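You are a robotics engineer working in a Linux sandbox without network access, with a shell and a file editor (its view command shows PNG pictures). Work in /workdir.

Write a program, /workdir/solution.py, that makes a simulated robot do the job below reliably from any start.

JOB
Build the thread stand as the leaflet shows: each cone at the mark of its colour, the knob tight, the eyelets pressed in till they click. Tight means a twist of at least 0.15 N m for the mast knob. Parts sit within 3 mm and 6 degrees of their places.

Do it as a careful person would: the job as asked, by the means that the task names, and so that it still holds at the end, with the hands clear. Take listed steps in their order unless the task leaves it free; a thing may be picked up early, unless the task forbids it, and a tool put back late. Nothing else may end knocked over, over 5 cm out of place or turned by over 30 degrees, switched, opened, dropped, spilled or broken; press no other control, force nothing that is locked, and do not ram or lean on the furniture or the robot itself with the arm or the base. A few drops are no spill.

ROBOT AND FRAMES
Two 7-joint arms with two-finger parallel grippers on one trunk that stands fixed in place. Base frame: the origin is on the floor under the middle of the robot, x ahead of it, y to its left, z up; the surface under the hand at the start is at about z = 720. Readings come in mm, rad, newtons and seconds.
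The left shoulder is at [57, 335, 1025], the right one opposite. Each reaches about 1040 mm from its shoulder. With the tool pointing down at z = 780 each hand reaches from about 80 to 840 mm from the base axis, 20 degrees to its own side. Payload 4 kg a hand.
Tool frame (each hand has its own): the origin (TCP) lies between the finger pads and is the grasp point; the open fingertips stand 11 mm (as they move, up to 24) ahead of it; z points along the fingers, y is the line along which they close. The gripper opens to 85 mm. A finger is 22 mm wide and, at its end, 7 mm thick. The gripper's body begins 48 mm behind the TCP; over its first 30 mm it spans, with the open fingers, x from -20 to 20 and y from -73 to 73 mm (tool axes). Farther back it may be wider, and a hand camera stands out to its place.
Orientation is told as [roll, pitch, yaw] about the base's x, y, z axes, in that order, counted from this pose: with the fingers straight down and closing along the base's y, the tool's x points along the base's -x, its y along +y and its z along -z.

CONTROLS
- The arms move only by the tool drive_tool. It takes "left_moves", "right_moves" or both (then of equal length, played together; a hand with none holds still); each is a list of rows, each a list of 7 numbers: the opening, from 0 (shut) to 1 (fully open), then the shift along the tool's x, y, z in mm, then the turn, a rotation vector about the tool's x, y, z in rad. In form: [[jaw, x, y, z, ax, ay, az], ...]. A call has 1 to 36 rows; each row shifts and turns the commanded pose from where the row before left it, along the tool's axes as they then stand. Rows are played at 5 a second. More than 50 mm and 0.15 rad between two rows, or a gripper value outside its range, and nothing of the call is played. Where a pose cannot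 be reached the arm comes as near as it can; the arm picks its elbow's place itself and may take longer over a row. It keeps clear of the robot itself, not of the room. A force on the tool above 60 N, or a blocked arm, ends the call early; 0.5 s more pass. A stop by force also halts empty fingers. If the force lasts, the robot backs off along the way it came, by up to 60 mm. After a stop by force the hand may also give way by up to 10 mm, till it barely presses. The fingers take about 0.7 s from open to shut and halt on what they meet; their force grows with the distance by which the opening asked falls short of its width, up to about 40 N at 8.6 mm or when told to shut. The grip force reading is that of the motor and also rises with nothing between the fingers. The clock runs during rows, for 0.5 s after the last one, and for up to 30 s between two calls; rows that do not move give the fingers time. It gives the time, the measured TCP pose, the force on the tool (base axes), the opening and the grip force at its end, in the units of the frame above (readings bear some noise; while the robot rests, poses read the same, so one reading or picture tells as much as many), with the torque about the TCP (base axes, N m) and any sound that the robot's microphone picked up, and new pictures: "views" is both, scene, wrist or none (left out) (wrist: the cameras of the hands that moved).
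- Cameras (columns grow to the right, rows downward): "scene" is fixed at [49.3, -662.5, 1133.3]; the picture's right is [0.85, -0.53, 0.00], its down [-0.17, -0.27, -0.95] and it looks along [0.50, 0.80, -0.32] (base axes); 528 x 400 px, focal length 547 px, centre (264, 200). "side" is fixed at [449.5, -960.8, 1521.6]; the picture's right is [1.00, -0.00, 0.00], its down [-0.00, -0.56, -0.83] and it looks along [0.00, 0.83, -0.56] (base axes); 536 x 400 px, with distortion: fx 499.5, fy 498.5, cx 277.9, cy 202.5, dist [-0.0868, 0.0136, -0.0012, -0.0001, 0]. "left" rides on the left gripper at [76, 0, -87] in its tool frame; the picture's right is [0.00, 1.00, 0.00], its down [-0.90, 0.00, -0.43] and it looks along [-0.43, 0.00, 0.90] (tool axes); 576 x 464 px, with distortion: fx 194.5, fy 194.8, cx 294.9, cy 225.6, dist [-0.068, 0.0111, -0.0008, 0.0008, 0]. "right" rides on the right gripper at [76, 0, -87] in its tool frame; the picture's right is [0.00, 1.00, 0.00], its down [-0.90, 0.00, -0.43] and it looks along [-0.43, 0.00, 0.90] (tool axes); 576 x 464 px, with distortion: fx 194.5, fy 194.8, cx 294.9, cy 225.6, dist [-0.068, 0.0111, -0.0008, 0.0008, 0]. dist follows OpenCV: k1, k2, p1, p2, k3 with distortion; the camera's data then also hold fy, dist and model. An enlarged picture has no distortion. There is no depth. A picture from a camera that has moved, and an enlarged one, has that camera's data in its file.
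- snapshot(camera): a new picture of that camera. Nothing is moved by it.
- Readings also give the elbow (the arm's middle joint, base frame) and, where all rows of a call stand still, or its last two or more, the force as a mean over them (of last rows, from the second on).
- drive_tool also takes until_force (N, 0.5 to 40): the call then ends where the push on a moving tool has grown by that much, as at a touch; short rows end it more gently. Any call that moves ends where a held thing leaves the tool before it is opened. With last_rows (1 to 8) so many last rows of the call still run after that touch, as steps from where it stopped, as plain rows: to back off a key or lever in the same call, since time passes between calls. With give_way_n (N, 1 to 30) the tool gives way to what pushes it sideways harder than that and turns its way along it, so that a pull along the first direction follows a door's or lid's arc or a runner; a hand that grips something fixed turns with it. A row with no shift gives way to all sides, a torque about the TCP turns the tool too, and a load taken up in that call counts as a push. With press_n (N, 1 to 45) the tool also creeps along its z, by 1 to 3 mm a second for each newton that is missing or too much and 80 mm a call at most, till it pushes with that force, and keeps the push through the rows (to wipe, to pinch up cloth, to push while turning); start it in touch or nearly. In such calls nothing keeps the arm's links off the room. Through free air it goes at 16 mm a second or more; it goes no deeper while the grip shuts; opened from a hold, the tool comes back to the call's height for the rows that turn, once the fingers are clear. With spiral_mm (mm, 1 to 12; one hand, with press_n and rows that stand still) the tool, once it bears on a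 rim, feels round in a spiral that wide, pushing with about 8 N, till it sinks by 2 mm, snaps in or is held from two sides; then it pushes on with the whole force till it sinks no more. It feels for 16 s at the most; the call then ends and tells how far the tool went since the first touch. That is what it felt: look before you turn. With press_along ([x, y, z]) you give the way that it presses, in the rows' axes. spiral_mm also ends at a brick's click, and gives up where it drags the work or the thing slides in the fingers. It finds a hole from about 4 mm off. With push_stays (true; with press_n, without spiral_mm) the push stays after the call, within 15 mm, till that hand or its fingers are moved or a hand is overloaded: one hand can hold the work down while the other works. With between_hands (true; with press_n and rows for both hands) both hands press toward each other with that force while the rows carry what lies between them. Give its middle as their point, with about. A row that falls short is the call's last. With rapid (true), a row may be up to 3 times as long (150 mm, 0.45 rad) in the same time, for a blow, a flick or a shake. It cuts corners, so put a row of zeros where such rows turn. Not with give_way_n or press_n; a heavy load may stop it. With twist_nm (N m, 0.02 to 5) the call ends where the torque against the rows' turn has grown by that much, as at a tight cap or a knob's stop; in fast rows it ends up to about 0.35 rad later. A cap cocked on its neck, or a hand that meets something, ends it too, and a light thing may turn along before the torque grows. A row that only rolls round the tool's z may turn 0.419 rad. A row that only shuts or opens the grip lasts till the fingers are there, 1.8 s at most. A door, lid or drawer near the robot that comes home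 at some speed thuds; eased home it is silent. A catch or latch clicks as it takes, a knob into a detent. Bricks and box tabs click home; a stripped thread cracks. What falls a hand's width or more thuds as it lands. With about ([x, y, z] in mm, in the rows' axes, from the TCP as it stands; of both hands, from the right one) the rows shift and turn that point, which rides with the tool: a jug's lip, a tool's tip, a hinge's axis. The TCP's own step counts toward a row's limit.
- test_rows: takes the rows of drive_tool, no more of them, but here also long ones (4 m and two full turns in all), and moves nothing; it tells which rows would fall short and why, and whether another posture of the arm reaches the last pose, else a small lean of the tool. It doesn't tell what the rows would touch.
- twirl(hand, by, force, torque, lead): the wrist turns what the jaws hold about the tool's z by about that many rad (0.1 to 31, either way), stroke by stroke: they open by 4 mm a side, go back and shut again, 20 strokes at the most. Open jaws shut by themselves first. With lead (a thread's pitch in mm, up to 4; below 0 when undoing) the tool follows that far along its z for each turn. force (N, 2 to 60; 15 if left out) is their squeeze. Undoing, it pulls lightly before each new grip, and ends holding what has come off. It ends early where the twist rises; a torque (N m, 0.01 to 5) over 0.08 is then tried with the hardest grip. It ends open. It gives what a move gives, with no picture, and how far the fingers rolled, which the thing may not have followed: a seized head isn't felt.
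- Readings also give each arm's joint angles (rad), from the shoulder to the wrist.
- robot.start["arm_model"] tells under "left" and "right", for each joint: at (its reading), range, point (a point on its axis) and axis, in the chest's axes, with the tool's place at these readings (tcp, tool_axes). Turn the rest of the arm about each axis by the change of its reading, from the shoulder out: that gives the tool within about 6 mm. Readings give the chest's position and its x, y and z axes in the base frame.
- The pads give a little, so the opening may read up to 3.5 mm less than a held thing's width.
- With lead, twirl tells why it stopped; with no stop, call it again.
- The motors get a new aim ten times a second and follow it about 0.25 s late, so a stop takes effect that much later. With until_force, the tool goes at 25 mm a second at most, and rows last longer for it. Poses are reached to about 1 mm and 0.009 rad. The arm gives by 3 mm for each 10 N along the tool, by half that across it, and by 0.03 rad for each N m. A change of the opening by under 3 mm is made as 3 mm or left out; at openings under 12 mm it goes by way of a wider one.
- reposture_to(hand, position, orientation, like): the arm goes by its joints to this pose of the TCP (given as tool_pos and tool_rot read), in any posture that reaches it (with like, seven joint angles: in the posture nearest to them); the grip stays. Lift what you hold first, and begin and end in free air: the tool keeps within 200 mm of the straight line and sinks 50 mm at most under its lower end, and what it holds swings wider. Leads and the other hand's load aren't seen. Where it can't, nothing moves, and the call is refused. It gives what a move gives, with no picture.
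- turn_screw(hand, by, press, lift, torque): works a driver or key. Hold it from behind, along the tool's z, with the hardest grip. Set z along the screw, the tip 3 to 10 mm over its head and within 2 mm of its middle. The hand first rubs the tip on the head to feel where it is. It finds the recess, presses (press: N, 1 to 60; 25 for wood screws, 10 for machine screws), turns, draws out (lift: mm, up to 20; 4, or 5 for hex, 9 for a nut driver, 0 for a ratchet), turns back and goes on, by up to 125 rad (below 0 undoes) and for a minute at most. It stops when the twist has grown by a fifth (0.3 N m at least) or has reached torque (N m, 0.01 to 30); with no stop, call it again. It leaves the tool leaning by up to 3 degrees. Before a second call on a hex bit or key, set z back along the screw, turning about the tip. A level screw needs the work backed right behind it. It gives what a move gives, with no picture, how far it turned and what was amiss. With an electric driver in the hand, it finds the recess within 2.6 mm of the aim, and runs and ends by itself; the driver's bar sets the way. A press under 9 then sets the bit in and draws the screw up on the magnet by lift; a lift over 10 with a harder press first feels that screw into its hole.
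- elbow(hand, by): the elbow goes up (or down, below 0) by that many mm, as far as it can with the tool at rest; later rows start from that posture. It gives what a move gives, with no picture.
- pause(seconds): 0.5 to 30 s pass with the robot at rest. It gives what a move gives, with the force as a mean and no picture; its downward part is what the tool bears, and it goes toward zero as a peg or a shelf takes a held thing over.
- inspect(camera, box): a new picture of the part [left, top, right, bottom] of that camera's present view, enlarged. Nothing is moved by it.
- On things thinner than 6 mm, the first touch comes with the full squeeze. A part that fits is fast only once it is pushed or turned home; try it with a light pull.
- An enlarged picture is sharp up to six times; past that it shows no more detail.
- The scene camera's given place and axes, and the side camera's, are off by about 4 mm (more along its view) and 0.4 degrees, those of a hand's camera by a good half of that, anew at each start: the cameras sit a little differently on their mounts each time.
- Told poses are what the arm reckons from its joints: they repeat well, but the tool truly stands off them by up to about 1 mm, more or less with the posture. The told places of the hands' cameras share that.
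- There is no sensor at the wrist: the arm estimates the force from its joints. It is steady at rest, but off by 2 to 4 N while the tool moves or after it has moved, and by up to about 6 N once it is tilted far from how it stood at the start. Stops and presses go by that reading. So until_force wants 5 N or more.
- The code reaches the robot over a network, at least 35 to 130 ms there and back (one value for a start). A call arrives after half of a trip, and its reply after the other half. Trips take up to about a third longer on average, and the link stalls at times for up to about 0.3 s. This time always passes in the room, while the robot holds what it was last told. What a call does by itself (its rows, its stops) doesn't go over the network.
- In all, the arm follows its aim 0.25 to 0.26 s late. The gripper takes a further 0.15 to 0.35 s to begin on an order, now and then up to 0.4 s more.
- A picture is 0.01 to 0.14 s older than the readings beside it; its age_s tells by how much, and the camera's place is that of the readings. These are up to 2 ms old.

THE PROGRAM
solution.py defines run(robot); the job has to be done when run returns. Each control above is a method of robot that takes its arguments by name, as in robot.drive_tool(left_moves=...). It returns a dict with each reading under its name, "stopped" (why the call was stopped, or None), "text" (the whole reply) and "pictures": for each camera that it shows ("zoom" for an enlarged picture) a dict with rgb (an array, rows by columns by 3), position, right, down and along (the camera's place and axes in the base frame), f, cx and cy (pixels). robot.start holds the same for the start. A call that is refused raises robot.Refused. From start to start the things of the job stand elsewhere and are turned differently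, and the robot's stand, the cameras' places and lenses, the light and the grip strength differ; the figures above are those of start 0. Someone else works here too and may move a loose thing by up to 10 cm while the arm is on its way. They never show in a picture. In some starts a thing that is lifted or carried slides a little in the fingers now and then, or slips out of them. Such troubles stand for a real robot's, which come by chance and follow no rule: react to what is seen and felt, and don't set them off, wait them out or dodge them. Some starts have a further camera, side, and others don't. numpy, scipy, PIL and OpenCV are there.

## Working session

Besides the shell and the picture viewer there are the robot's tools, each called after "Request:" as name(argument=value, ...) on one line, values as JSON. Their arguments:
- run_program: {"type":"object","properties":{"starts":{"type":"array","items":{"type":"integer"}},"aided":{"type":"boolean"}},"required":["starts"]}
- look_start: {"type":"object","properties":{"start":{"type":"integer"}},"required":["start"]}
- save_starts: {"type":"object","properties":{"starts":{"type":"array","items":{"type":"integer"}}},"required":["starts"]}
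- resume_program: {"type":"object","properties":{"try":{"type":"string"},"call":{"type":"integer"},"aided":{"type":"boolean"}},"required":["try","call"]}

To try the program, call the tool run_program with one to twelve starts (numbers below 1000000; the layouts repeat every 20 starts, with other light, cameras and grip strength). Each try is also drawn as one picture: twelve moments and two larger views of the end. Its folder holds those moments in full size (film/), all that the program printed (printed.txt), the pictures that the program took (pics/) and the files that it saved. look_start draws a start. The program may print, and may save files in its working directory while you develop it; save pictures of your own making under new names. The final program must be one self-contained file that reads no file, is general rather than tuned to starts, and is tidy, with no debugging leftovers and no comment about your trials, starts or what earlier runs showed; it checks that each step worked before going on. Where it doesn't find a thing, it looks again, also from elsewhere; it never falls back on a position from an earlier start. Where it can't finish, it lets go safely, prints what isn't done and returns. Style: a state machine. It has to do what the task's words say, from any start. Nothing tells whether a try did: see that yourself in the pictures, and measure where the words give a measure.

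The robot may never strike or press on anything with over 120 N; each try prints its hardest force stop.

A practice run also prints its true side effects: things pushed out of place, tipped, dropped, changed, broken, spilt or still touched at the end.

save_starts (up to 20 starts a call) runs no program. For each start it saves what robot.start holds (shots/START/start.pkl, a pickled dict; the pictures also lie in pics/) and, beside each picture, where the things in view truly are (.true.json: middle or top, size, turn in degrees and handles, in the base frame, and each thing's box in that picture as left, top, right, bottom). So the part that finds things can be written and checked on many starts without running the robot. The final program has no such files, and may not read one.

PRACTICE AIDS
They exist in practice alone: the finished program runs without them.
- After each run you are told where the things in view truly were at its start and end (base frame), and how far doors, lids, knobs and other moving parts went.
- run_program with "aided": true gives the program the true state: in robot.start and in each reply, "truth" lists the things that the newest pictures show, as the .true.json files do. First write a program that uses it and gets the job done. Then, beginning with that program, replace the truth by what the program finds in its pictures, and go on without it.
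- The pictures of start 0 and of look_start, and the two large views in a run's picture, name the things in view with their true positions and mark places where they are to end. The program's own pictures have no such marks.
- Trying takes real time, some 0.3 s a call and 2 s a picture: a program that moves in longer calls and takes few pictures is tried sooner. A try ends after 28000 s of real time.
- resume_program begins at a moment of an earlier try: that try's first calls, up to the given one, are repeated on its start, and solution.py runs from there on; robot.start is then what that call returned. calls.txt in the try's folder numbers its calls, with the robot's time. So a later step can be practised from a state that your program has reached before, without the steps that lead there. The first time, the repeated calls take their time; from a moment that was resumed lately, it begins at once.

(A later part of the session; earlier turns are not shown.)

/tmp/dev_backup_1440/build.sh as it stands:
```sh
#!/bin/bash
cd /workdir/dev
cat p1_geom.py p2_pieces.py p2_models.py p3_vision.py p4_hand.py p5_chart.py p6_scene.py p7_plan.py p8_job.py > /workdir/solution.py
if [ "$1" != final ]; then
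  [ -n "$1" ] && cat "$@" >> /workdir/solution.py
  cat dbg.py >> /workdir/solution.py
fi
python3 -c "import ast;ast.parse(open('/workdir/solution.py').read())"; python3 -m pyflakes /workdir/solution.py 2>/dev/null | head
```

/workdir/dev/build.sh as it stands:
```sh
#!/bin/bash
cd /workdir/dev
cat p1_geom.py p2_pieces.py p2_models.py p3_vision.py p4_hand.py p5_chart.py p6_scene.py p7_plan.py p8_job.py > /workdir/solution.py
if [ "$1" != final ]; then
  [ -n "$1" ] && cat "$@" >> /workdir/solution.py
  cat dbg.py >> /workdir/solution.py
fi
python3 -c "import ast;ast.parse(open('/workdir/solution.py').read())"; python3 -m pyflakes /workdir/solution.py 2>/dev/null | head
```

View /workdir/runs/019_start226/film.png

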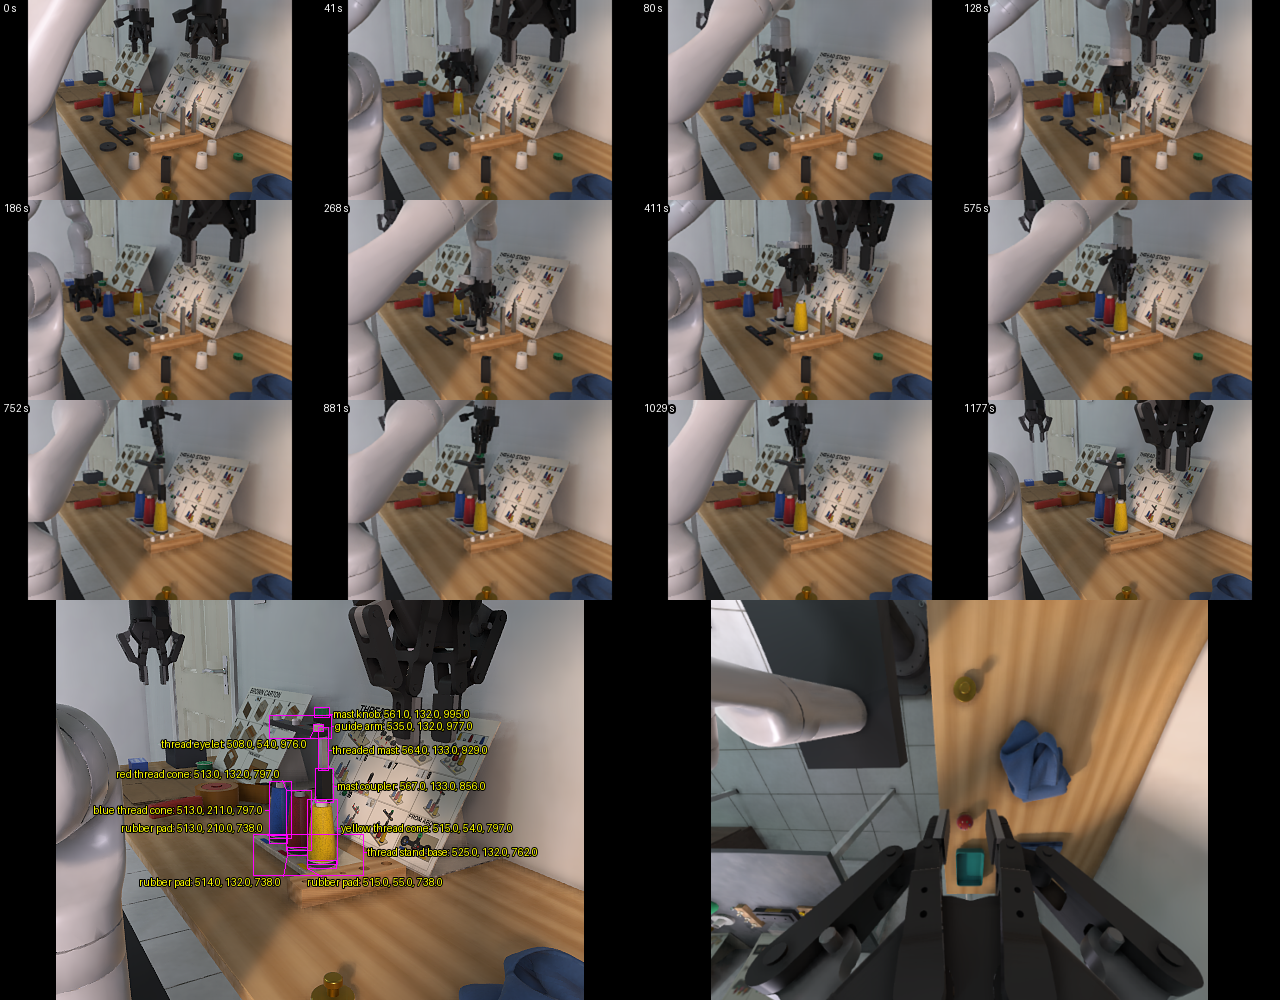

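```bash
cd /workdir/dev; for f in x1.py x2.py x3.py x4.py; do echo "=== $f"; head -60 $f | cut -c1-220; done; ls ../runs
```

```text
=== x1.py

_ls=leaflet_steps
def leaflet_steps(*a):
    s=_ls(*a); return [s[1],s[4],s[7]]+s[9:]
=== x2.py

def _sight(self,host):
    hand=self.hand
    view=hand.look(host.pose(host.kind.corners),8)
    part=solids_of(self.thing.kind.model,view.tool@self.hold)
    host.pose,s=fit([view],host.kind.model,host.pose,leeway((2,2,1),(.02,.02,.02)),5.0,part)
    say('host',ps(host.pose),np.degrees(turn_vector(host.pose.R)))
Job.sight=_sight
def _seat(self):
    p=self.step.host.thing.pose@self.step.seat
    if self.step.kind is KNOB:
        y=Pose.upright(p.p,p.yaw); p=y@Pose(R=turn(.65*turn_vector(y.R.T@p.R)))
    return p
Job.seat=_seat
def tell(self,tag,r=None):
    h=self.hand; q=self.seat().inverse()@h.seen@self.hold
    say(tag,ps(q),'F',h.force,'T',np.array(h.reading('ft_torque'))*1000,'w',h.opening,'j7',h.reading('joint angles')[6], (r['text'].split('time_s')[0][:400] if r else ''))

SC=[0]
def scene_zoom(self,p,tag):
    c=self.robot.snapshot(camera='scene')['pictures']['scene'] if not SC[0] else SC[0]; SC[0]=c
    d=p-np.array(c['position']); u=c['cx']+c['f']*(d@c['right'])/(d@c['along']); v=c['cy']+c['f']*(d@c['down'])/(d@c['along'])
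    z=self.robot.inspect(camera='scene',box=[int(u-44),int(v-33),int(u+44),int(v+33)])['pictures']['zoom']
    cv2.imwrite(f'z_{CALLS[0]}_{tag}.png',z['rgb'][:,:,::-1])
def roll(h,angle,step,dz=0,**o):
    n=int(np.ceil(abs(angle)/step)); s=h.play([np.r_[0,0,dz/n,0,0,angle/n]]*n,**o)
    h.aim=h.pose if s else h.aim@Pose((0,0,dz),turn(UP*angle)); return s
def _screw(self):
    h=self.hand; axis=self.seat().R[:,2]
    h.shift(-axis*12,1.5,until_force=6); h.pause(); tell(self,'touch')
    def room(sign):
        w=h.arm.winding(h.aim); return (deg(340)-w) if sign*h.side<0 else (w-deg(20))
    for k in range(4):
        a=room(1); roll(h,a,.41,a/6.28,twist_nm=.3); tell(self,f'stroke {a:.1f}')
        h.open_to(40); roll(h,-room(-1),.41); tell(self,'back'); h.open_to(25)
    for k in range(5):
        a=room(1); s=roll(h,a,.1,a/6.28,twist_nm=.25); h.pause(); tell(self,f'slow {a:.1f}')
        if s: break
        h.open_to(40); roll(h,-room(-1),.41); h.open_to(25)
    h.open_to(40); h.pause(); tell(self,'open'); scene_zoom(self,self.seat().p,'knob')
    roll(h,-min(room(-1),2),.41); h.open_to(0); h.pause(); tell(self,'hard')
    for k in range(22):
        roll(h,.03 if k<12 else .06,.03); h.pause(); tell(self,'step')
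        if 'crack' in h.heard: break
    h.open_to(40); h.pause(); tell(self,'open')
    b=self.scene.base; v=h.look(b.pose(block(118, 200, PLATE, SPINDLE_TOP, 10)))
    fit([v],b.kind.model,b.pose,on_table(b.kind),6.,self.scene.solids(b))
    self.held_width=27
    EYELET.grip=38
    return self.let_go
Job.screw=_screw
N=[0]
def _press(self):
    h=self.hand; axis=self.seat().R[:,2]; tell(self,'in'); N[0]+=1; h.heard=''
    p=self.seat().p+UP*10
    scene_zoom(self,p,'in')
    if N[0]!=2:
        h.open_to(28); h.shift(UP*18,10); scene_zoom(self,p,'free'); h.open_to(0)
        self.hold=Pose((0,0,24+19),self.hold.R); h.pause(); tell(self,'over')
        h.follow([(self.seat()@Pose.upright((0,0,3),(self.seat().inverse()@h.seen@self.hold).yaw))@self.hold.inverse()]); h.pause(); tell(self,'over')
=== x3.py

def _sight(self,host):
    hand=self.hand
    view=hand.look(host.pose(host.kind.corners),8)
    part=solids_of(self.thing.kind.model,view.tool@self.hold)
    host.pose,s=fit([view],host.kind.model,host.pose,leeway((2,2,1),(.02,.02,.02)),5.0,part)
    say('host',ps(host.pose),np.degrees(turn_vector(host.pose.R)))
Job.sight=_sight
def _seat(self):
    p=self.step.host.thing.pose@self.step.seat
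    if self.step.kind is KNOB:
        y=Pose.upright(p.p,p.yaw); p=y@Pose(R=turn(.65*turn_vector(y.R.T@p.R)))
    return p
Job.seat=_seat
def tell(self,tag,r=None):
    h=self.hand; q=self.seat().inverse()@h.seen@self.hold
    say(tag,ps(q),'F',h.force,'T',np.array(h.reading('ft_torque'))*1000,'w',h.opening,'j7',h.reading('joint angles')[6], (r['text'].split('time_s')[0][:400] if r else ''))

SC=[0]
def scene_zoom(self,p,tag):
    c=self.robot.snapshot(camera='scene')['pictures']['scene'] if not SC[0] else SC[0]; SC[0]=c
    d=p-np.array(c['position']); u=c['cx']+c['f']*(d@c['right'])/(d@c['along']); v=c['cy']+c['f']*(d@c['down'])/(d@c['along'])
    z=self.robot.inspect(camera='scene',box=[int(u-44),int(v-33),int(u+44),int(v+33)])['pictures']['zoom']
    cv2.imwrite(f'z_{CALLS[0]}_{tag}.png',z['rgb'][:,:,::-1])

EYELET.grip=35
N=[0]
_n0=Hand.note
def _n1(self,reply):
    odd=[l for l in reply['text'].split('\n') if not l.startswith(('left_','right_','time_s','chest'))]
    odd+=[k for k in reply if not k.startswith(('left_','right_','time_s','chest','text','stopped','pictures'))]
    if odd: say('   TXT',str(odd)[:150])
    return _n0(self,reply)
Hand.note=_n1
def _press(self):
    h=self.hand; axis=self.seat().R[:,2]; tell(self,'in'); N[0]+=1; h.heard=''
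    p=self.seat().p+UP*10
    h.open_to(28); h.shift(UP*18,10); scene_zoom(self,p,'free'); h.look(p[None],25); h.open_to(0)
    self.hold=Pose((0,0,24+19),self.hold.R); h.pause()
    h.follow([(self.seat()@Pose.upright((0,0,3),(self.seat().inverse()@h.seen@self.hold).yaw))@self.hold.inverse()]); h.pause(); tell(self,'over')
    for k in range(14):
        h.shift(-UP*3,1); h.pause(); tell(self,'push')
        if h.force[2]<30: scene_zoom(self,p,f'F{h.force[2]:.0f}')
        if h.force[2]>(45 if N[0]==1 else 33): break
    scene_zoom(self,p,f'F{h.force[2]:.0f}')
    h.shift(UP*(3*k),3); h.open_to(28); h.shift(UP*6); h.look(p[None],25); scene_zoom(self,p,'end')
    self.step.thing=self.thing; self.thing.put(self.seat(),self.step.host.thing)
    return self.choose if N[0]<2 else None
Job.press=_press
_ls2=leaflet_steps
def leaflet_steps(*a):
    s=_ls2(*a); s[-3],s[-2]=s[-2],s[-3]; del s[-4]; return s
=== x4.py

def _truths(self,names):
    r=self.robot.snapshot(camera=self.move.hand.name); T=r.get('truth') or []
    if isinstance(T,dict): T=T.get('things')
    return ' | '.join(f"{t['name'][:6]} {t['centre']} t{t.get('tilt')} y{t.get('yaw')}" for t in T if t['name'] in names and t['centre'][2]>760)
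def _pull(self,label,names,n=5):
    move,hand=self.move,self.move.hand; rest=hand.aim; hand.pause(); F=[round(hand.force[2],1)]; Z=[round(hand.pose.p[2],1)]
    say('  EXP',label,'before',_truths(self,names))
    for k in range(n):
        hand.shift(move.axis*1.5,1.5); hand.pause(); F.append(round(hand.force[2],1)); Z.append(round(hand.pose.p[2],1))
        if F[-1]<F[0]-12 and F[-1]<-8: break
    say('  EXP',label,'F',[float(f) for f in F],'Z',[float(z) for z in Z],_truths(self,names))
    hand.follow([rest],2.0)
_fasten=Job.fasten
def _f(self):
    k=self.step.kind; move=self.move; hand=move.hand
    if k in(LOWER_MAST,COUPLER,UPPER_MAST) or k.name=='guide arm':
        names=('lower mast','mast coupler','threaded mast','guide arm')
        hand.pause(); rest=hand.aim.moved(move.axis*min(max(hand.force[2],0)*.3,3))
        hand.follow([rest]); TAG[0]='press:'+k.name
        self.push(rest,28); hand.follow([rest],5.0); TAG[0]='exp'
        _pull(self,k.name+' after 28',names,4)
    return _fasten(self)
Job.fasten=_f
def _press(self):
    move,hand=self.move,self.move.hand
    rest=hand.aim.moved(-move.axis*max(move.height,0)); names=('thread eyelet','guide arm')
    n=sum(s.done for s in self.steps if s.kind is EYELET)
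    for force in [(0,8,12,16,20,24,30,36),(0,14,22,36),(24,30,36)][n]:
        TAG[0]='press:eyelet'
        if force:
            self.push(rest,force); say('  TEXT',repr(hand.readings['text'][:60]),[k for k in hand.readings if not k.startswith(('left','right'))]); hand.follow([rest],5.0)
        TAG[0]='exp'
        if n<2: _pull(self,f'eyelet after {force}',names)
        fast=self.is_fast(); say('  EXP is_fast',force,fast)
        if fast and force>=22: break
    move.thing.put(move.target,move.host)
    return self.let_go
Job.press=_press
002_start0
003_start2
004_start2
005_start2
006_start0
006_start1
006_start3
006_start4
007_start10
007_start11
007_start12
007_start13
007_start15
007_start16
007_start2
007_start5
007_start6
007_start7
007_start8
007_start9
008_start14
008_start17
008_start18
008_start19
009_start0
010_start0
011_start0
011_start2
012_start2
013_start2
014_start2
015_start0
015_start10
015_start15
015_start3
016_start0
016_start10
016_start16
016_start3
017_start114
017_start21
017_start45
017_start68
018_start0
018_start1
018_start2
018_start3
019_start201
019_start226
019_start252
019_start275
```

```bash
cd /workdir; cat runs/019_start226/printed.txt | head; ls runs/019_start226; cat dev/p2_models.py
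```

```text
The thread stand is built.
2003s real ['500:run_down:knob:the right hand did not get to its '] 1
calls.txt
film
film.png
log.pkl
log.txt
pics
printed.txt
saved.pkl
solution.py

# ---------------------------------------------------------------- the parts

PITCH = 78.0
PLATE = 14.0
SPINDLE_TOP = 84.0
SOCKET_X, SOCKET_TOP = 54.0, 54.0
PAD_HEIGHT = 8.6
ROWS = (-PITCH, 0.0, PITCH)
THREADS = ("yellow", "red", "blue")


class Kind:
    """A kind of part. Its model stands on z = 0 as it does in the finished stand.

    grip is the height of the TCP over the foot when it is held, width what the fingers then
    span, and period the turn after which it looks the same (0: it is round). A reversible
    part has two ends that are alike.
    """

    def __init__(self, name, model, grip=0.0, width=0.0, period=0.0, reversible=False, probes=None):
        self.name, self.model, self.probes = name, model, probes
        self.grip, self.width, self.period, self.reversible = grip, width, period, reversible
        self.corners = np.vstack([piece.corners for piece in model])
        self.height = self.corners[:, 2].max()
        self.middle = (self.corners.min(0) + self.corners.max(0)) / 2

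    def is_shaped_like(self, other):
        return np.array_equal(self.corners, other.corners)

    def skin(self):
        return np.vstack([piece.skin(7.0) for piece in self.model if piece.solid])

    def symmetries(self):
        """The poses, in its own axes, in which the part is the same."""
        spins = [Pose.upright((0, 0, 0), yaw) for yaw in np.arange(0, 2 * np.pi - 1e-6, self.period or deg(15))]
        flip = Pose(UP * self.height, turn((0, np.pi, 0)))
        return spins + [flip @ spin for spin in spins if self.reversible]

    def rests(self):
        """The poses in which it can lie on a level surface at the origin, the upright one first."""
        solid = [piece.corners for piece in self.model if piece.solid]
        centre = np.average([c.mean(0) for c in solid], axis=0, weights=[ConvexHull(c).volume for c in solid])
        outline = self.corners[:, ::2].round(3)
        outline = outline[ConvexHull(outline).vertices]
        poses = [Pose()]
        for a, b in zip(outline, np.roll(outline, -1, 0)):
            length, angle = np.linalg.norm(b - a), np.arctan2(*(b - a)[::-1])
            if length > 6 and 1 < (centre[::2] - a) @ (b - a) / length < length - 1 and abs(angle) > 0.1:
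                lying = Pose(R=turn((0, angle, 0)))
                poses.append(lying.moved(-vec(lying(centre)[0], 0, lying(self.corners)[:, 2].min())))
        return [pose for pose in poses if not (self.reversible and pose.tilt > 3)]

    def shaded(self):
        """The model in the hand's shade, where white and grey tell nothing."""
        return [Piece(piece.corners, None if piece.colour in ("white", "grey") else piece.colour,
                      piece.layer, piece.weight) for piece in self.model]


def base_kind(colours):
    """The base, about the foot of its middle spindle; x points to the socket."""
    model = [Piece(block(118, 240, 0, PLATE, 10.5), weight=0),
             Piece(block(24, 24, PLATE, SOCKET_TOP, SOCKET_X), layer=1, weight=0),
             Piece(oblong(24, 24, SOCKET_TOP, SOCKET_X), layer=2, weight=0.5)]
    for colour, y in zip(colours, ROWS):
        model += [Piece(oblong(12, 36, PLATE, -37, y, 2.5), colour, 1),
                  Piece(drum((3, PLATE), (3, SPINDLE_TOP - 2.5), (1.5, SPINDLE_TOP), y=y), layer=3, weight=0.5)]
    return Kind("base", model, period=2 * np.pi)


def guide_arm_kind(colours):
    """The guide arm, about the foot of its hub."""
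    model = [Piece(block(24, 184, 0, 10, -SOCKET_X), "dark"), Piece(block(30, 24, 0, 10, -27), "dark"),
             Piece(post((24, 0), (24, 20)), "dark"), Piece(oblong(8.2, 8.2, 19), "hole", 1, 0.5)]
    for colour, hole, dot in zip(colours, ROWS, (-60, -18, 60)):
        model += [Piece(circle(6, 10, -SOCKET_X, dot), colour, 1), Piece(circle(5, 9.5, -SOCKET_X, hole), "hole", 1, 0.5)]
    return Kind("guide arm", model, grip=26, width=24, period=2 * np.pi)


def cone_kind(colour):
    model = [Piece(drum((26.7, 2), (17.8, 97.5)), colour), Piece(drum((9.9, 97.5), (9.4, 108)), layer=1),
             Piece(circle(7.6, 108), "hole", 2)]
    return Kind(f"{colour} cone", model, grip=75, width=44)


PAD = Kind("pad", [Piece(drum((27, 0), (27, PAD_HEIGHT)), "grey"), Piece(circle(3.55, PAD_HEIGHT), "hole", 1)],
           grip=22.6, width=54, reversible=True)
HOLDER = Kind("cone holder", [Piece(drum((17.2, 0), (13.2, 40)), "white"), Piece(circle(3.45, 40), "hole", 1)],
              grip=38, width=31)
CONES = {colour: cone_kind(colour) for colour in THREADS}
LOWER_MAST = Kind("lower mast", [Piece(post((10, 0), (12, 1), (12, 119), (10, 120)), "metal"),
                                 Piece(oblong(11, 11, 119.5), layer=1, weight=0.5)],
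                  grip=112, width=12, period=np.pi / 2, reversible=True)
COUPLER = Kind("coupler", [Piece(post((23, 0), (23, 64)), "dark"), Piece(oblong(14.4, 14.4, 64), layer=1, weight=0.5)],
               grip=58, width=23, period=np.pi / 2, reversible=True)
UPPER_MAST = Kind("threaded mast", [Piece(post((10, 0), (12, 1), (12, 110)), "metal"),
                                    Piece(post((8, 110), (8, 129), (7, 129.5))),
                                    Piece(drum((2.8, 129.5), (2.8, 140.5), (2, 141.5)))],
                  grip=101, width=12, period=np.pi / 2)
KNOB = Kind("knob", [Piece(drum((13.9, 3.8), (13.9, 14.7)), "green"), Piece(circle(3.25, 14.7), "hole", 1),
                     Piece(drum((8, 0), (8, 3.8)), weight=0)], grip=26.5, width=27.5)
EYELET = Kind("eyelet", [Piece(drum((8, 9), (8, 17.5), (6.5, 19)), "white"),
                         Piece(drum((4, 0), (5, 1.5), (5, 9)), "white")], grip=35.5, width=16)
THREAD_PITCH = 1.0
THREAD_START = 5.7
# The guide arm in the base's axes, as its weight makes the mast lean.
SAGGING_ARM = Pose((SOCKET_X - 6.3, 0, 247.8), turn((0, deg(-3.5), 0)))

# The rack, about the foot of its first eyelet; x runs along it to the masts.
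RACK_TOP = 32.0
RACK = Kind("rack", [Piece(block(206.5, 53.5, 0, RACK_TOP, 76.7), weight=0.3)], period=2 * np.pi)
RACK_PLACES = [(EYELET, vec(x, 0, RACK_TOP - 9)) for x in (0, 35, 70)]
RACK_PLACES += [(LOWER_MAST, vec(111.5, 0, 7)), (UPPER_MAST, vec(157.5, 0, 7))]


def rack_with(places):
    """The rack as it looks with parts in it. Standing masts mirror the wood and have no colour."""
    parts = [Piece(piece.corners + place, piece.colour if kind is EYELET else None, piece.layer + 1, piece.weight)
             for kind, place in places for piece in kind.model if piece is not EYELET.model[1]]
    return Kind("rack", RACK.model + parts, period=2 * np.pi)


# The leaflet on its prop, about the middle of its foot.
LEAFLET = Kind("leaflet", [Piece([(x, y, z) for x, z in ((-2, 0), (150, 268), (190, 0)) for y in (-214, 214)])],
               period=2 * np.pi,
               probes=[("white", [(8, y, 15) for y in range(-200, 201, 25)], [(-9, y, 0) for y in range(-200, 201, 25)])]
               + [("white", [(x, side * 204, x * 1.75 + 2) for x in (5, 10, 15)],
                   [(x, side * 218, x * 1.75 + 2) for x in (0, 3, 6)]) for side in (1, -1)])

# The table with the wall behind it, about a point on its middle line.
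TABLE_DEPTH = 590.0
ROOM = Kind("table", [Piece(block(100, 3000, 0, 1200, TABLE_DEPTH / 2 + 50)), Piece(block(TABLE_DEPTH, 3000, -40, 0))],
            period=2 * np.pi,
            probes=[("wood", *[[(side * (TABLE_DEPTH / 2 + out), y, 0) for y in range(-300, 301, 20)] for out in (-7, 7)])
                    for side in (1, -1)])
```

```bash
cd /workdir/dev; ./build.sh x5.py
```

```text
(no output)
```

Request:
run_program(starts=[21,45,68,114], aided=true)

```text
start 21: the program ran to its end; ended at 2056 s after 1210 calls; force stops 0; side effects: ts arm is still touched; picture: runs/020_start21/film.png
truly, at the start (base frame, mm): thread stand base middle [588.0, -80.0, 762.0], turned -90.0 degrees; rubber pad middle [353.0, 12.0, 724.0], turned 84.0 degrees; cone holder middle [394.0, -402.0, 740.0], turned -60.0 degrees; blue thread cone middle [552.0, 178.0, 774.0], turned -96.0 degrees; rubber pad middle [503.0, 94.0, 724.0], turned -122.0 degrees; cone holder middle [348.0, -64.0, 740.0], turned 173.0 degrees; red thread cone middle [625.0, 190.0, 774.0], turned -89.0 degrees; rubber pad middle [402.0, 161.0, 724.0], turned -81.0 degrees; cone holder middle [392.0, -303.0, 740.0], turned -111.0 degrees; yellow thread cone middle [619.0, 105.0, 774.0], turned -92.0 degrees; lower mast middle [580.0, -244.0, 787.0], turned -89.0 degrees; mast coupler middle [547.0, -361.0, 752.0], turned -128.0 degrees; threaded mast middle [626.0, -243.0, 798.0], turned -89.0 degrees; guide arm middle [460.0, -76.0, 730.0], turned -91.0 degrees; mast knob middle [651.0, -354.0, 727.0], turned -25.0 degrees; thread eyelet middle [468.0, -245.0, 752.0], turned -89.0 degrees
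truly, at the end (base frame, mm): thread stand base middle [588.0, -80.0, 762.0], turned -90.0 degrees; rubber pad middle [353.0, 12.0, 724.0], turned 84.0 degrees; cone holder middle [607.0, -399.0, 740.0], turned 105.0 degrees; blue thread cone middle [552.0, 178.0, 774.0], turned -96.0 degrees; rubber pad middle [503.0, 94.0, 724.0], turned -122.0 degrees; cone holder middle [333.0, -34.0, 735.0], turned -151.0 degrees; red thread cone middle [687.0, 262.0, 774.0], turned -89.0 degrees; rubber pad middle [402.0, 161.0, 724.0], turned -81.0 degrees; cone holder middle [392.0, -303.0, 740.0], turned -111.0 degrees; yellow thread cone middle [442.0, 249.0, 774.0], turned -89.0 degrees; lower mast middle [448.0, -401.0, 780.0], turned 150.0 degrees; mast coupler middle [448.0, -340.0, 752.0], turned -121.0 degrees; threaded mast middle [626.0, -243.0, 798.0], turned -98.0 degrees; guide arm middle [459.0, -75.0, 833.0], turned -91.0 degrees; mast knob middle [488.0, -161.0, 727.0], turned -155.0 degrees; thread eyelet middle [406.0, 81.0, 729.0], turned -133.0 degrees
EXC IndexError('list index out of range') carry:guide arm
2710s real ['69:carry:yellow cone:test drop', '114:carry:cone holder:test drop', '180:carry:lower mast:test drop', '246:carry:coupler:test drop', '311:carry:knob:test drop', '395:carry:eyelet:test drop'] 19

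start 45: the program ran to its end; ended at 3111 s after 1920 calls; force stops 0; side effects: ts arm is still touched; picture: runs/020_start45/film.png
truly, at the start (base frame, mm): thread stand base middle [500.0, 80.0, 762.0], turned -87.0 degrees; rubber pad middle [280.0, 248.0, 724.0], turned -118.0 degrees; cone holder middle [618.0, -262.0, 740.0], turned 120.0 degrees; blue thread cone middle [407.0, 322.0, 774.0], turned -117.0 degrees; rubber pad middle [367.0, 240.0, 724.0], turned -90.0 degrees; cone holder middle [266.0, 52.0, 740.0], turned 178.0 degrees; red thread cone middle [716.0, 332.0, 774.0], turned 133.0 degrees; rubber pad middle [295.0, -143.0, 724.0], turned -16.0 degrees; cone holder middle [325.0, -254.0, 740.0], turned -104.0 degrees; yellow thread cone middle [526.0, 274.0, 774.0], turned -92.0 degrees; lower mast middle [486.0, -108.0, 787.0], turned -87.0 degrees; mast coupler middle [337.0, -27.0, 752.0], turned 96.0 degrees; threaded mast middle [532.0, -105.0, 798.0], turned -87.0 degrees; guide arm middle [362.0, 97.0, 730.0], turned -83.0 degrees; mast knob middle [490.0, -256.0, 727.0], turned -78.0 degrees; thread eyelet middle [375.0, -114.0, 752.0], turned -87.0 degrees
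truly, at the end (base frame, mm): thread stand base middle [500.0, 80.0, 762.0], turned -87.0 degrees; rubber pad middle [280.0, 248.0, 724.0], turned -118.0 degrees; cone holder middle [441.0, -182.0, 740.0], turned -73.0 degrees; blue thread cone middle [407.0, 322.0, 774.0], turned -117.0 degrees; rubber pad middle [367.0, 240.0, 724.0], turned -90.0 degrees; cone holder middle [355.0, 408.0, 740.0], turned 48.0 degrees; red thread cone middle [623.0, 449.0, 742.0], turned -137.0 degrees; rubber pad middle [295.0, -143.0, 724.0], turned -16.0 degrees; cone holder middle [325.0, -254.0, 740.0], turned -104.0 degrees; yellow thread cone middle [526.0, 274.0, 774.0], turned -88.0 degrees; lower mast middle [487.0, -109.0, 787.0], turned -76.0 degrees; mast coupler middle [336.0, -27.0, 752.0], turned 96.0 degrees; threaded mast middle [533.0, -105.0, 798.0], turned -84.0 degrees; guide arm middle [362.0, 98.0, 833.0], turned -83.0 degrees; mast knob middle [389.0, -157.0, 727.0], turned -13.0 degrees; thread eyelet middle [375.0, -114.0, 752.0], turned -83.0 degrees
EXC IndexError('list index out of range') carry:guide arm
3963s real ['69:carry:yellow cone:test drop', '112:carry:cone holder:test drop', '182:carry:lower mast:test drop', '292:search:lower mast:the lower mast was not found', '400:search:lower mast:the lower mast was not found', '508:search:lower mast:the lower mast was not found'] 26

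start 68: the program ran to its end; ended at 1922 s after 1268 calls; force stops 0; side effects: ts arm is still touched; picture: runs/020_start68/film.png
truly, at the start (base frame, mm): thread stand base middle [506.0, 22.0, 762.0], turned -96.0 degrees; rubber pad middle [251.0, 100.0, 724.0], turned -174.0 degrees; cone holder middle [261.0, -316.0, 740.0], turned -111.0 degrees; blue thread cone middle [446.0, 224.0, 774.0], turned -112.0 degrees; rubber pad middle [368.0, 290.0, 724.0], turned 180.0 degrees; cone holder middle [434.0, -274.0, 740.0], turned 107.0 degrees; red thread cone middle [537.0, 272.0, 774.0], turned -100.0 degrees; rubber pad middle [292.0, 212.0, 724.0], turned -71.0 degrees; cone holder middle [273.0, -47.0, 740.0], turned 3.0 degrees; yellow thread cone middle [532.0, 197.0, 774.0], turned -90.0 degrees; lower mast middle [416.0, -166.0, 787.0], turned -87.0 degrees; mast coupler middle [327.0, -275.0, 752.0], turned -17.0 degrees; threaded mast middle [462.0, -164.0, 798.0], turned -87.0 degrees; guide arm middle [367.0, 48.0, 730.0], turned -81.0 degrees; mast knob middle [557.0, -302.0, 727.0], turned 20.0 degrees; thread eyelet middle [305.0, -173.0, 752.0], turned -87.0 degrees
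truly, at the end (base frame, mm): thread stand base middle [506.0, 22.0, 762.0], turned -96.0 degrees; rubber pad middle [251.0, 100.0, 724.0], turned -174.0 degrees; cone holder middle [261.0, -316.0, 740.0], turned -111.0 degrees; blue thread cone middle [446.0, 224.0, 774.0], turned -112.0 degrees; rubber pad middle [368.0, 290.0, 724.0], turned 180.0 degrees; cone holder middle [653.0, -333.0, 740.0], turned 120.0 degrees; red thread cone middle [537.0, 273.0, 774.0], turned -100.0 degrees; rubber pad middle [292.0, 212.0, 724.0], turned -71.0 degrees; cone holder middle [297.0, -17.0, 740.0], turned -8.0 degrees; yellow thread cone middle [674.0, 313.0, 742.0], turned 3.0 degrees; lower mast middle [387.0, -96.0, 780.0], turned 30.0 degrees; mast coupler middle [387.0, -237.0, 752.0], turned 31.0 degrees; threaded mast middle [547.0, -176.0, 791.0], turned 150.0 degrees; guide arm middle [367.0, 48.0, 835.0], turned -82.0 degrees; mast knob middle [526.0, -236.0, 727.0], turned -148.0 degrees; thread eyelet middle [305.0, -173.0, 752.0], turned -89.0 degrees
EXC IndexError('list index out of range') carry:guide arm
2368s real ['70:carry:yellow cone:test drop', '97:approach:yellow cone:the yellow cone is not where it wa', '125:approach:yellow cone:the yellow cone is not where it wa', '153:approach:yellow cone:the yellow cone is not where it wa', '174:carry:cone holder:test drop', '220:carry:lower mast:test drop'] 20

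start 114: the program ran to its end; ended at 1779 s after 1062 calls; force stops 0; side effects: ts arm is still touched; picture: runs/020_start114/film.png
truly, at the start (base frame, mm): thread stand base middle [498.0, 14.0, 762.0], turned -93.0 degrees; rubber pad middle [380.0, 272.0, 724.0], turned 10.0 degrees; cone holder middle [256.0, -94.0, 740.0], turned 34.0 degrees; blue thread cone middle [461.0, 225.0, 774.0], turned -90.0 degrees; rubber pad middle [263.0, -6.0, 724.0], turned 50.0 degrees; cone holder middle [292.0, -255.0, 740.0], turned 64.0 degrees; red thread cone middle [541.0, 279.0, 774.0], turned -100.0 degrees; rubber pad middle [268.0, 124.0, 724.0], turned 49.0 degrees; cone holder middle [573.0, -286.0, 740.0], turned -13.0 degrees; yellow thread cone middle [551.0, 202.0, 774.0], turned -85.0 degrees; lower mast middle [470.0, -201.0, 787.0], turned -88.0 degrees; mast coupler middle [424.0, -321.0, 752.0], turned 1.0 degrees; threaded mast middle [516.0, -199.0, 798.0], turned -88.0 degrees; guide arm middle [361.0, -36.0, 730.0], turned -91.0 degrees; mast knob middle [469.0, -300.0, 727.0], turned 23.0 degrees; thread eyelet middle [358.0, -205.0, 752.0], turned -88.0 degrees
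truly, at the end (base frame, mm): thread stand base middle [498.0, 14.0, 762.0], turned -93.0 degrees; rubber pad middle [380.0, 272.0, 724.0], turned 10.0 degrees; cone holder middle [264.0, -86.0, 740.0], turned 138.0 degrees; blue thread cone middle [460.0, 214.0, 774.0], turned -94.0 degrees; rubber pad middle [263.0, -6.0, 724.0], turned 50.0 degrees; cone holder middle [292.0, -255.0, 740.0], turned 64.0 degrees; red thread cone middle [544.0, 336.0, 774.0], turned -48.0 degrees; rubber pad middle [268.0, 124.0, 724.0], turned 49.0 degrees; cone holder middle [483.0, -265.0, 740.0], turned 169.0 degrees; yellow thread cone middle [699.0, 382.0, 774.0], turned -91.0 degrees; lower mast middle [384.0, -125.0, 780.0], turned -60.0 degrees; mast coupler middle [424.0, -320.0, 752.0], turned 6.0 degrees; threaded mast middle [264.0, -166.0, 791.0], turned -30.0 degrees; guide arm middle [361.0, -35.0, 834.0], turned -92.0 degrees; mast knob middle [263.0, 255.0, 727.0], turned -101.0 degrees; thread eyelet middle [339.0, -303.0, 729.0], turned 139.0 degrees
EXC IndexError('list index out of range') carry:guide arm
2143s real ['70:carry:yellow cone:test drop', '122:carry:cone holder:test drop', '189:carry:lower mast:test drop', '252:carry:coupler:test drop', '296:carry:knob:test drop', '385:carry:eyelet:test drop'] 14
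```

```bash
cd /workdir; for s in 21 45 68 114; do echo == $s; grep -E "TROUBLE|SHORT|UPRIGHT|FAILED|DROP|Error|line [0-9]+" runs/020_start$s/log.txt | cut -c1-170; done
```

```text
== 21
[67 143s]   DROP yellow cone [441.28 246.03 791.46] yaw -17.8 tilt 28.2
[69 147s] TROUBLE Dropped test drop
[96 197s]   UPRIGHT yellow cone [441.93 248.34 720.  ] yaw 30.0 tilt 0.0 troubles 1 detours 0
[112 222s]   DROP cone holder [ 425.31 -408.03  798.86] yaw -33.7 tilt 28.8
[114 226s] TROUBLE Dropped test drop
[163 303s]   UPRIGHT cone holder [ 607.23 -399.64  720.  ] yaw -30.0 tilt 0.0 troubles 1 detours 1
[178 331s]   DROP lower mast [ 900.19 -407.78  808.46] yaw -89.3 tilt 37.7
[180 335s] TROUBLE Dropped test drop
[229 422s]   UPRIGHT lower mast [ 447.47 -401.05  720.  ] yaw -31.1 tilt 0.0 troubles 1 detours 1
[244 445s]   DROP coupler [ 844.21 -335.18  786.41] yaw -37.5 tilt 38.7
[246 449s] TROUBLE Dropped test drop
[295 536s]   UPRIGHT coupler [ 448.29 -340.24  720.  ] yaw -30.2 tilt 0.0 troubles 1 detours 1
[309 554s]   DROP knob [ 650.76 -354.58  823.3 ] yaw -45.1 tilt 0.2
[311 558s] TROUBLE Dropped test drop
[378 661s]   UPRIGHT knob [ 487.99 -161.8   720.  ] yaw 15.0 tilt 0.0 troubles 1 detours 1
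[393 686s]   DROP eyelet [ 820.03 -400.08  781.82] yaw -151.3 tilt 34.4
[395 690s] TROUBLE Dropped test drop
[475 818s]   UPRIGHT eyelet [ 366.18 -219.88  720.  ] yaw -15.0 tilt 0.0 troubles 1 detours 2
[489 839s]   DROP threaded mast [ 626.07 -243.28  831.1 ] yaw 0.3 tilt 0.2
[491 842s] TROUBLE Dropped test drop
[596 1022s] TROUBLE Trouble the threaded mast was not found
[701 1213s] TROUBLE Trouble the threaded mast was not found
[807 1415s] TROUBLE Trouble the threaded mast was not found
[811 1436s]   FAILED threaded mast
[828 1461s]   DROP red cone [687.16 262.08 791.47] yaw 30.1 tilt 32.2
[830 1465s] TROUBLE Dropped test drop
[884 1563s]   UPRIGHT red cone [686.75 261.29 720.  ] yaw 45.0 tilt 0.0 troubles 1 detours 0
[898 1583s]   DROP cone holder [347.79 -64.85 823.2 ] yaw -15.0 tilt 0.0
[900 1587s] TROUBLE Dropped test drop
[922 1620s] TROUBLE Trouble the cone holder cannot be reached
[944 1658s] TROUBLE Trouble the cone holder cannot be reached
[966 1695s] TROUBLE Trouble the cone holder cannot be reached
[970 1709s]   FAILED cone holder
[985 1732s]   DROP eyelet [ 559.91 -307.13  794.87] yaw -16.5 tilt 33.5
[987 1736s] TROUBLE Dropped test drop
[1149 1964s] TROUBLE Trouble the eyelet cannot be reached
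[1171 1994s] TROUBLE Trouble the eyelet cannot be reached
[1193 2024s] TROUBLE Trouble the eyelet cannot be reached
[1197 2033s]   FAILED eyelet
  File "solution.py", line 2188, in run
  File "solution.py", line 2010, in run
  File "solution.py", line 1397, in run
  File "solution.py", line 2180, in g
  File "solution.py", line 2030, in _c
IndexError: list index out of range
== 45
[67 123s]   DROP yellow cone [525.93 274.13 823.3 ] yaw 45.0 tilt 0.1
[69 127s] TROUBLE Dropped test drop
[96 166s]   UPRIGHT yellow cone [526.25 274.12 720.  ] yaw 45.0 tilt 0.0 troubles 1 detours 0
[110 184s]   DROP cone holder [265.41  51.29 823.4 ] yaw -14.8 tilt 0.3
[112 188s] TROUBLE Dropped test drop
[165 272s]   UPRIGHT cone holder [355.36 407.63 720.  ] yaw 60.0 tilt 0.0 troubles 1 detours 1
[180 298s]   DROP lower mast [ 485.88 -106.85  830.5 ] yaw -177.1 tilt 0.3
[182 302s] TROUBLE Dropped test drop
[292 482s] TROUBLE Trouble the lower mast was not found
[400 652s] TROUBLE Trouble the lower mast was not found
[508 827s] TROUBLE Trouble the lower mast was not found
[512 840s]   FAILED lower mast
[526 861s]   DROP coupler [336.26 -26.95 823.3 ] yaw 5.8 tilt 0.1
[528 865s] TROUBLE Dropped test drop
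[555 902s]   UPRIGHT coupler [336.19 -26.81 720.  ] yaw 5.9 tilt 0.0 troubles 1 detours 0
[570 924s]   DROP knob [ 372.94 -190.76  781.99] yaw -33.8 tilt 28.0
[572 928s] TROUBLE Dropped test drop
[599 963s]   UPRIGHT knob [ 388.5  -156.51  720.  ] yaw -45.0 tilt 0.0 troubles 1 detours 0
[613 981s]   DROP eyelet [ 373.09 -113.4   846.6 ] yaw 3.2 tilt 0.2
[615 985s] TROUBLE Dropped test drop
[722 1142s] TROUBLE Trouble the eyelet was not found
[831 1303s] TROUBLE Trouble the eyelet was not found
[940 1464s] TROUBLE Trouble the eyelet was not found
[944 1474s]   FAILED eyelet
[958 1497s]   DROP threaded mast [ 531.34 -104.75  831.  ] yaw -176.8 tilt 0.3
[960 1501s] TROUBLE Dropped test drop
[1069 1706s] TROUBLE Trouble the threaded mast was not found
[1176 1904s] TROUBLE Trouble the threaded mast was not found
[1285 2106s] TROUBLE Trouble the threaded mast was not found
[1289 2122s]   FAILED threaded mast
[1305 2151s]   DROP red cone [660.03 374.12 790.61] yaw -56.5 tilt 39.3
[1307 2154s] TROUBLE Dropped test drop
[1355 2250s] TROUBLE Trouble the hand met something over the red cone
[1403 2343s] TROUBLE Trouble the hand met something over the red cone
[1451 2433s] TROUBLE Trouble the hand met something over the red cone
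[1456 2449s]   FAILED red cone
[1460 2457s] TROUBLE Trouble the cone holder is not where it was
[1497 2508s]   DROP cone holder [ 597.82 -245.64  786.92] yaw -45.0 tilt 32.7
[1499 2512s] TROUBLE Dropped test drop
[1568 2621s]   UPRIGHT cone holder [ 440.19 -181.41  720.  ] yaw -45.0 tilt 0.0 troubles 2 detours 2
[1582 2639s]   DROP eyelet [ 408.66 -111.42  846.5 ] yaw 2.8 tilt 0.0
[1584 2643s] TROUBLE Dropped test drop
[1692 2798s] TROUBLE Trouble the eyelet was not found
[1797 2938s] TROUBLE Trouble the eyelet was not found
[1903 3083s] TROUBLE Trouble the eyelet was not found
[1907 3092s]   FAILED eyelet
  File "solution.py", line 2188, in run
  File "solution.py", line 2010, in run
  File "solution.py", line 1397, in run
  File "solution.py", line 2180, in g
  File "solution.py", line 2030, in _c
IndexError: list index out of range
== 68
[68 128s]   DROP yellow cone [692.33 389.51 800.86] yaw 62.1 tilt 30.8
[70 132s] TROUBLE Dropped test drop
[97 181s] TROUBLE Trouble the yellow cone is not where it was
[125 230s] TROUBLE Trouble the yellow cone is not where it was
[153 278s] TROUBLE Trouble the yellow cone is not where it was
[158 292s]   FAILED yellow cone
[172 314s]   DROP cone holder [271.4  -47.33 822.8 ] yaw -30.2 tilt 0.2
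[174 318s] TROUBLE Dropped test drop
[202 362s]   UPRIGHT cone holder [295.79 -16.87 720.  ] yaw -15.0 tilt 0.0 troubles 1 detours 0
[218 396s]   DROP lower mast [ 726.56 -281.84  780.07] yaw -176.7 tilt 27.8
[220 400s] TROUBLE Dropped test drop
[268 477s]   UPRIGHT lower mast [386.62 -96.28 720.  ] yaw -60.1 tilt 0.0 troubles 1 detours 1
[283 500s]   DROP coupler [ 525.29 -199.08  770.8 ] yaw -107.0 tilt 26.5
[285 503s] TROUBLE Dropped test drop
[321 558s] TROUBLE Trouble the coupler is not where it was
[369 629s]   UPRIGHT coupler [ 386.07 -237.06  720.  ] yaw -59.6 tilt 0.0 troubles 2 detours 1
[384 648s]   DROP knob [ 578.61 -268.7   798.57] yaw -48.0 tilt 25.7
[386 652s] TROUBLE Dropped test drop
[434 726s]   UPRIGHT knob [ 525.14 -236.9   720.  ] yaw -30.0 tilt 0.0 troubles 1 detours 1
[448 746s]   DROP eyelet [ 337.71 -171.14  846.7 ] yaw -11.9 tilt 0.2
[450 750s] TROUBLE Dropped test drop
[547 881s] TROUBLE Trouble the eyelet was not found
[654 1032s] TROUBLE Trouble the eyelet was not found
[760 1183s] TROUBLE Trouble the eyelet was not found
[764 1194s]   FAILED eyelet
[779 1218s]   DROP threaded mast [ 651.56 -225.94  819.6 ] yaw -87.3 tilt 38.0
[781 1222s] TROUBLE Dropped test drop
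[828 1292s]   UPRIGHT threaded mast [ 546.03 -176.43  720.  ] yaw -30.2 tilt 0.0 troubles 1 detours 1
[843 1317s]   DROP red cone [535.98 272.18 824.  ] yaw 30.1 tilt 0.1
[845 1320s] TROUBLE Dropped test drop
[872 1364s]   UPRIGHT red cone [536.05 272.33 720.  ] yaw 30.0 tilt 0.0 troubles 1 detours 0
[888 1392s]   DROP cone holder [ 655.89 -335.65  802.18] yaw -44.8 tilt 29.8
[890 1396s] TROUBLE Dropped test drop
[917 1433s]   UPRIGHT cone holder [ 652.85 -333.29  720.  ] yaw -45.0 tilt 0.0 troubles 1 detours 0
[931 1452s]   DROP eyelet [ 302.91 -173.15  846.1 ] yaw -11.6 tilt 0.1
[933 1456s] TROUBLE Dropped test drop
[1039 1599s] TROUBLE Trouble the eyelet was not found
[1145 1746s] TROUBLE Trouble the eyelet was not found
[1251 1892s] TROUBLE Trouble the eyelet was not found
[1255 1902s]   FAILED eyelet
  File "solution.py", line 2188, in run
  File "solution.py", line 2010, in run
  File "solution.py", line 1397, in run
  File "solution.py", line 2180, in g
  File "solution.py", line 2030, in _c
IndexError: list index out of range
== 114
[68 142s]   DROP yellow cone [700.33 381.84 779.25] yaw 61.3 tilt 25.7
[70 146s] TROUBLE Dropped test drop
[106 209s]   UPRIGHT yellow cone [699.73 383.22 721.04] yaw 44.8 tilt 0.7 troubles 1 detours 0
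[120 230s]   DROP cone holder [255.99 -93.05 823.5 ] yaw -15.2 tilt 0.1
[122 234s] TROUBLE Dropped test drop
[172 324s]   UPRIGHT cone holder [264.1  -85.15 720.  ] yaw -15.0 tilt 0.0 troubles 1 detours 1
[187 354s]   DROP lower mast [ 467.67 -200.55  830.61] yaw -178.4 tilt 0.5
[189 358s] TROUBLE Dropped test drop
[236 425s]   UPRIGHT lower mast [ 383.06 -123.94  720.  ] yaw -59.5 tilt 0.0 troubles 1 detours 1
[250 444s]   DROP coupler [ 422.1  -319.34  823.3 ] yaw -89.0 tilt 0.1
[252 448s] TROUBLE Dropped test drop
[279 480s]   UPRIGHT coupler [ 422.52 -318.88  720.  ] yaw -83.4 tilt 0.0 troubles 1 detours 0
[294 503s]   DROP knob [ 720.88 -289.22  795.94] yaw -123.1 tilt 25.6
[296 507s] TROUBLE Dropped test drop
[368 650s]   UPRIGHT knob [263.61 255.56 720.  ] yaw 120.0 tilt 0.0 troubles 1 detours 2
[383 678s]   DROP eyelet [ 357.13 -203.79  846.2 ] yaw -162.6 tilt 0.1
[385 682s] TROUBLE Dropped test drop
[574 948s] TROUBLE Trouble the eyelet cannot be reached
[601 984s]   UPRIGHT eyelet [ 337.75 -302.69  720.  ] yaw -45.0 tilt 0.0 troubles 2 detours 6
[616 1007s]   DROP threaded mast [ 471.56 -204.46  814.31] yaw -82.6 tilt 36.6
[618 1011s] TROUBLE Dropped test drop
[666 1093s]   UPRIGHT threaded mast [ 263.19 -165.83  720.  ] yaw -30.0 tilt 0.0 troubles 1 detours 1
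[682 1122s]   DROP red cone [480.7  389.87 798.92] yaw 32.3 tilt 32.8
[684 1125s] TROUBLE Dropped test drop
[751 1246s] TROUBLE Trouble the red cone is not where it was
[779 1306s] TROUBLE Trouble the red cone is not where it was
[844 1419s]   SHORT at [459.4 343.6 806.3] yaw -59.6 tilt 120.2 for [460.01 340.76 800.51] yaw -59.8 tilt 116.9 d 12.2 J [-0.986, 0.974, -0.323, 2.136, -1.197, 0.808, -0.
[844 1419s] TROUBLE Trouble the left hand did not get to its place
[857 1443s]   FAILED red cone
[873 1469s]   DROP cone holder [ 568.96 -312.81  793.02] yaw -44.8 tilt 27.9
[875 1473s] TROUBLE Dropped test drop
[944 1584s]   UPRIGHT cone holder [ 482.16 -264.58  720.  ] yaw -90.0 tilt 0.0 troubles 1 detours 2
[959 1606s]   DROP eyelet [ 607.83 -287.28  801.07] yaw -163.0 tilt 24.7
[961 1610s] TROUBLE Dropped test drop
[1049 1760s]   UPRIGHT eyelet [ 683.24 -304.77  720.  ] yaw -45.0 tilt 0.0 troubles 1 detours 2
  File "solution.py", line 2188, in run
  File "solution.py", line 2010, in run
  File "solution.py", line 1397, in run
  File "solution.py", line 2180, in g
  File "solution.py", line 2030, in _c
IndexError: list index out of range
```

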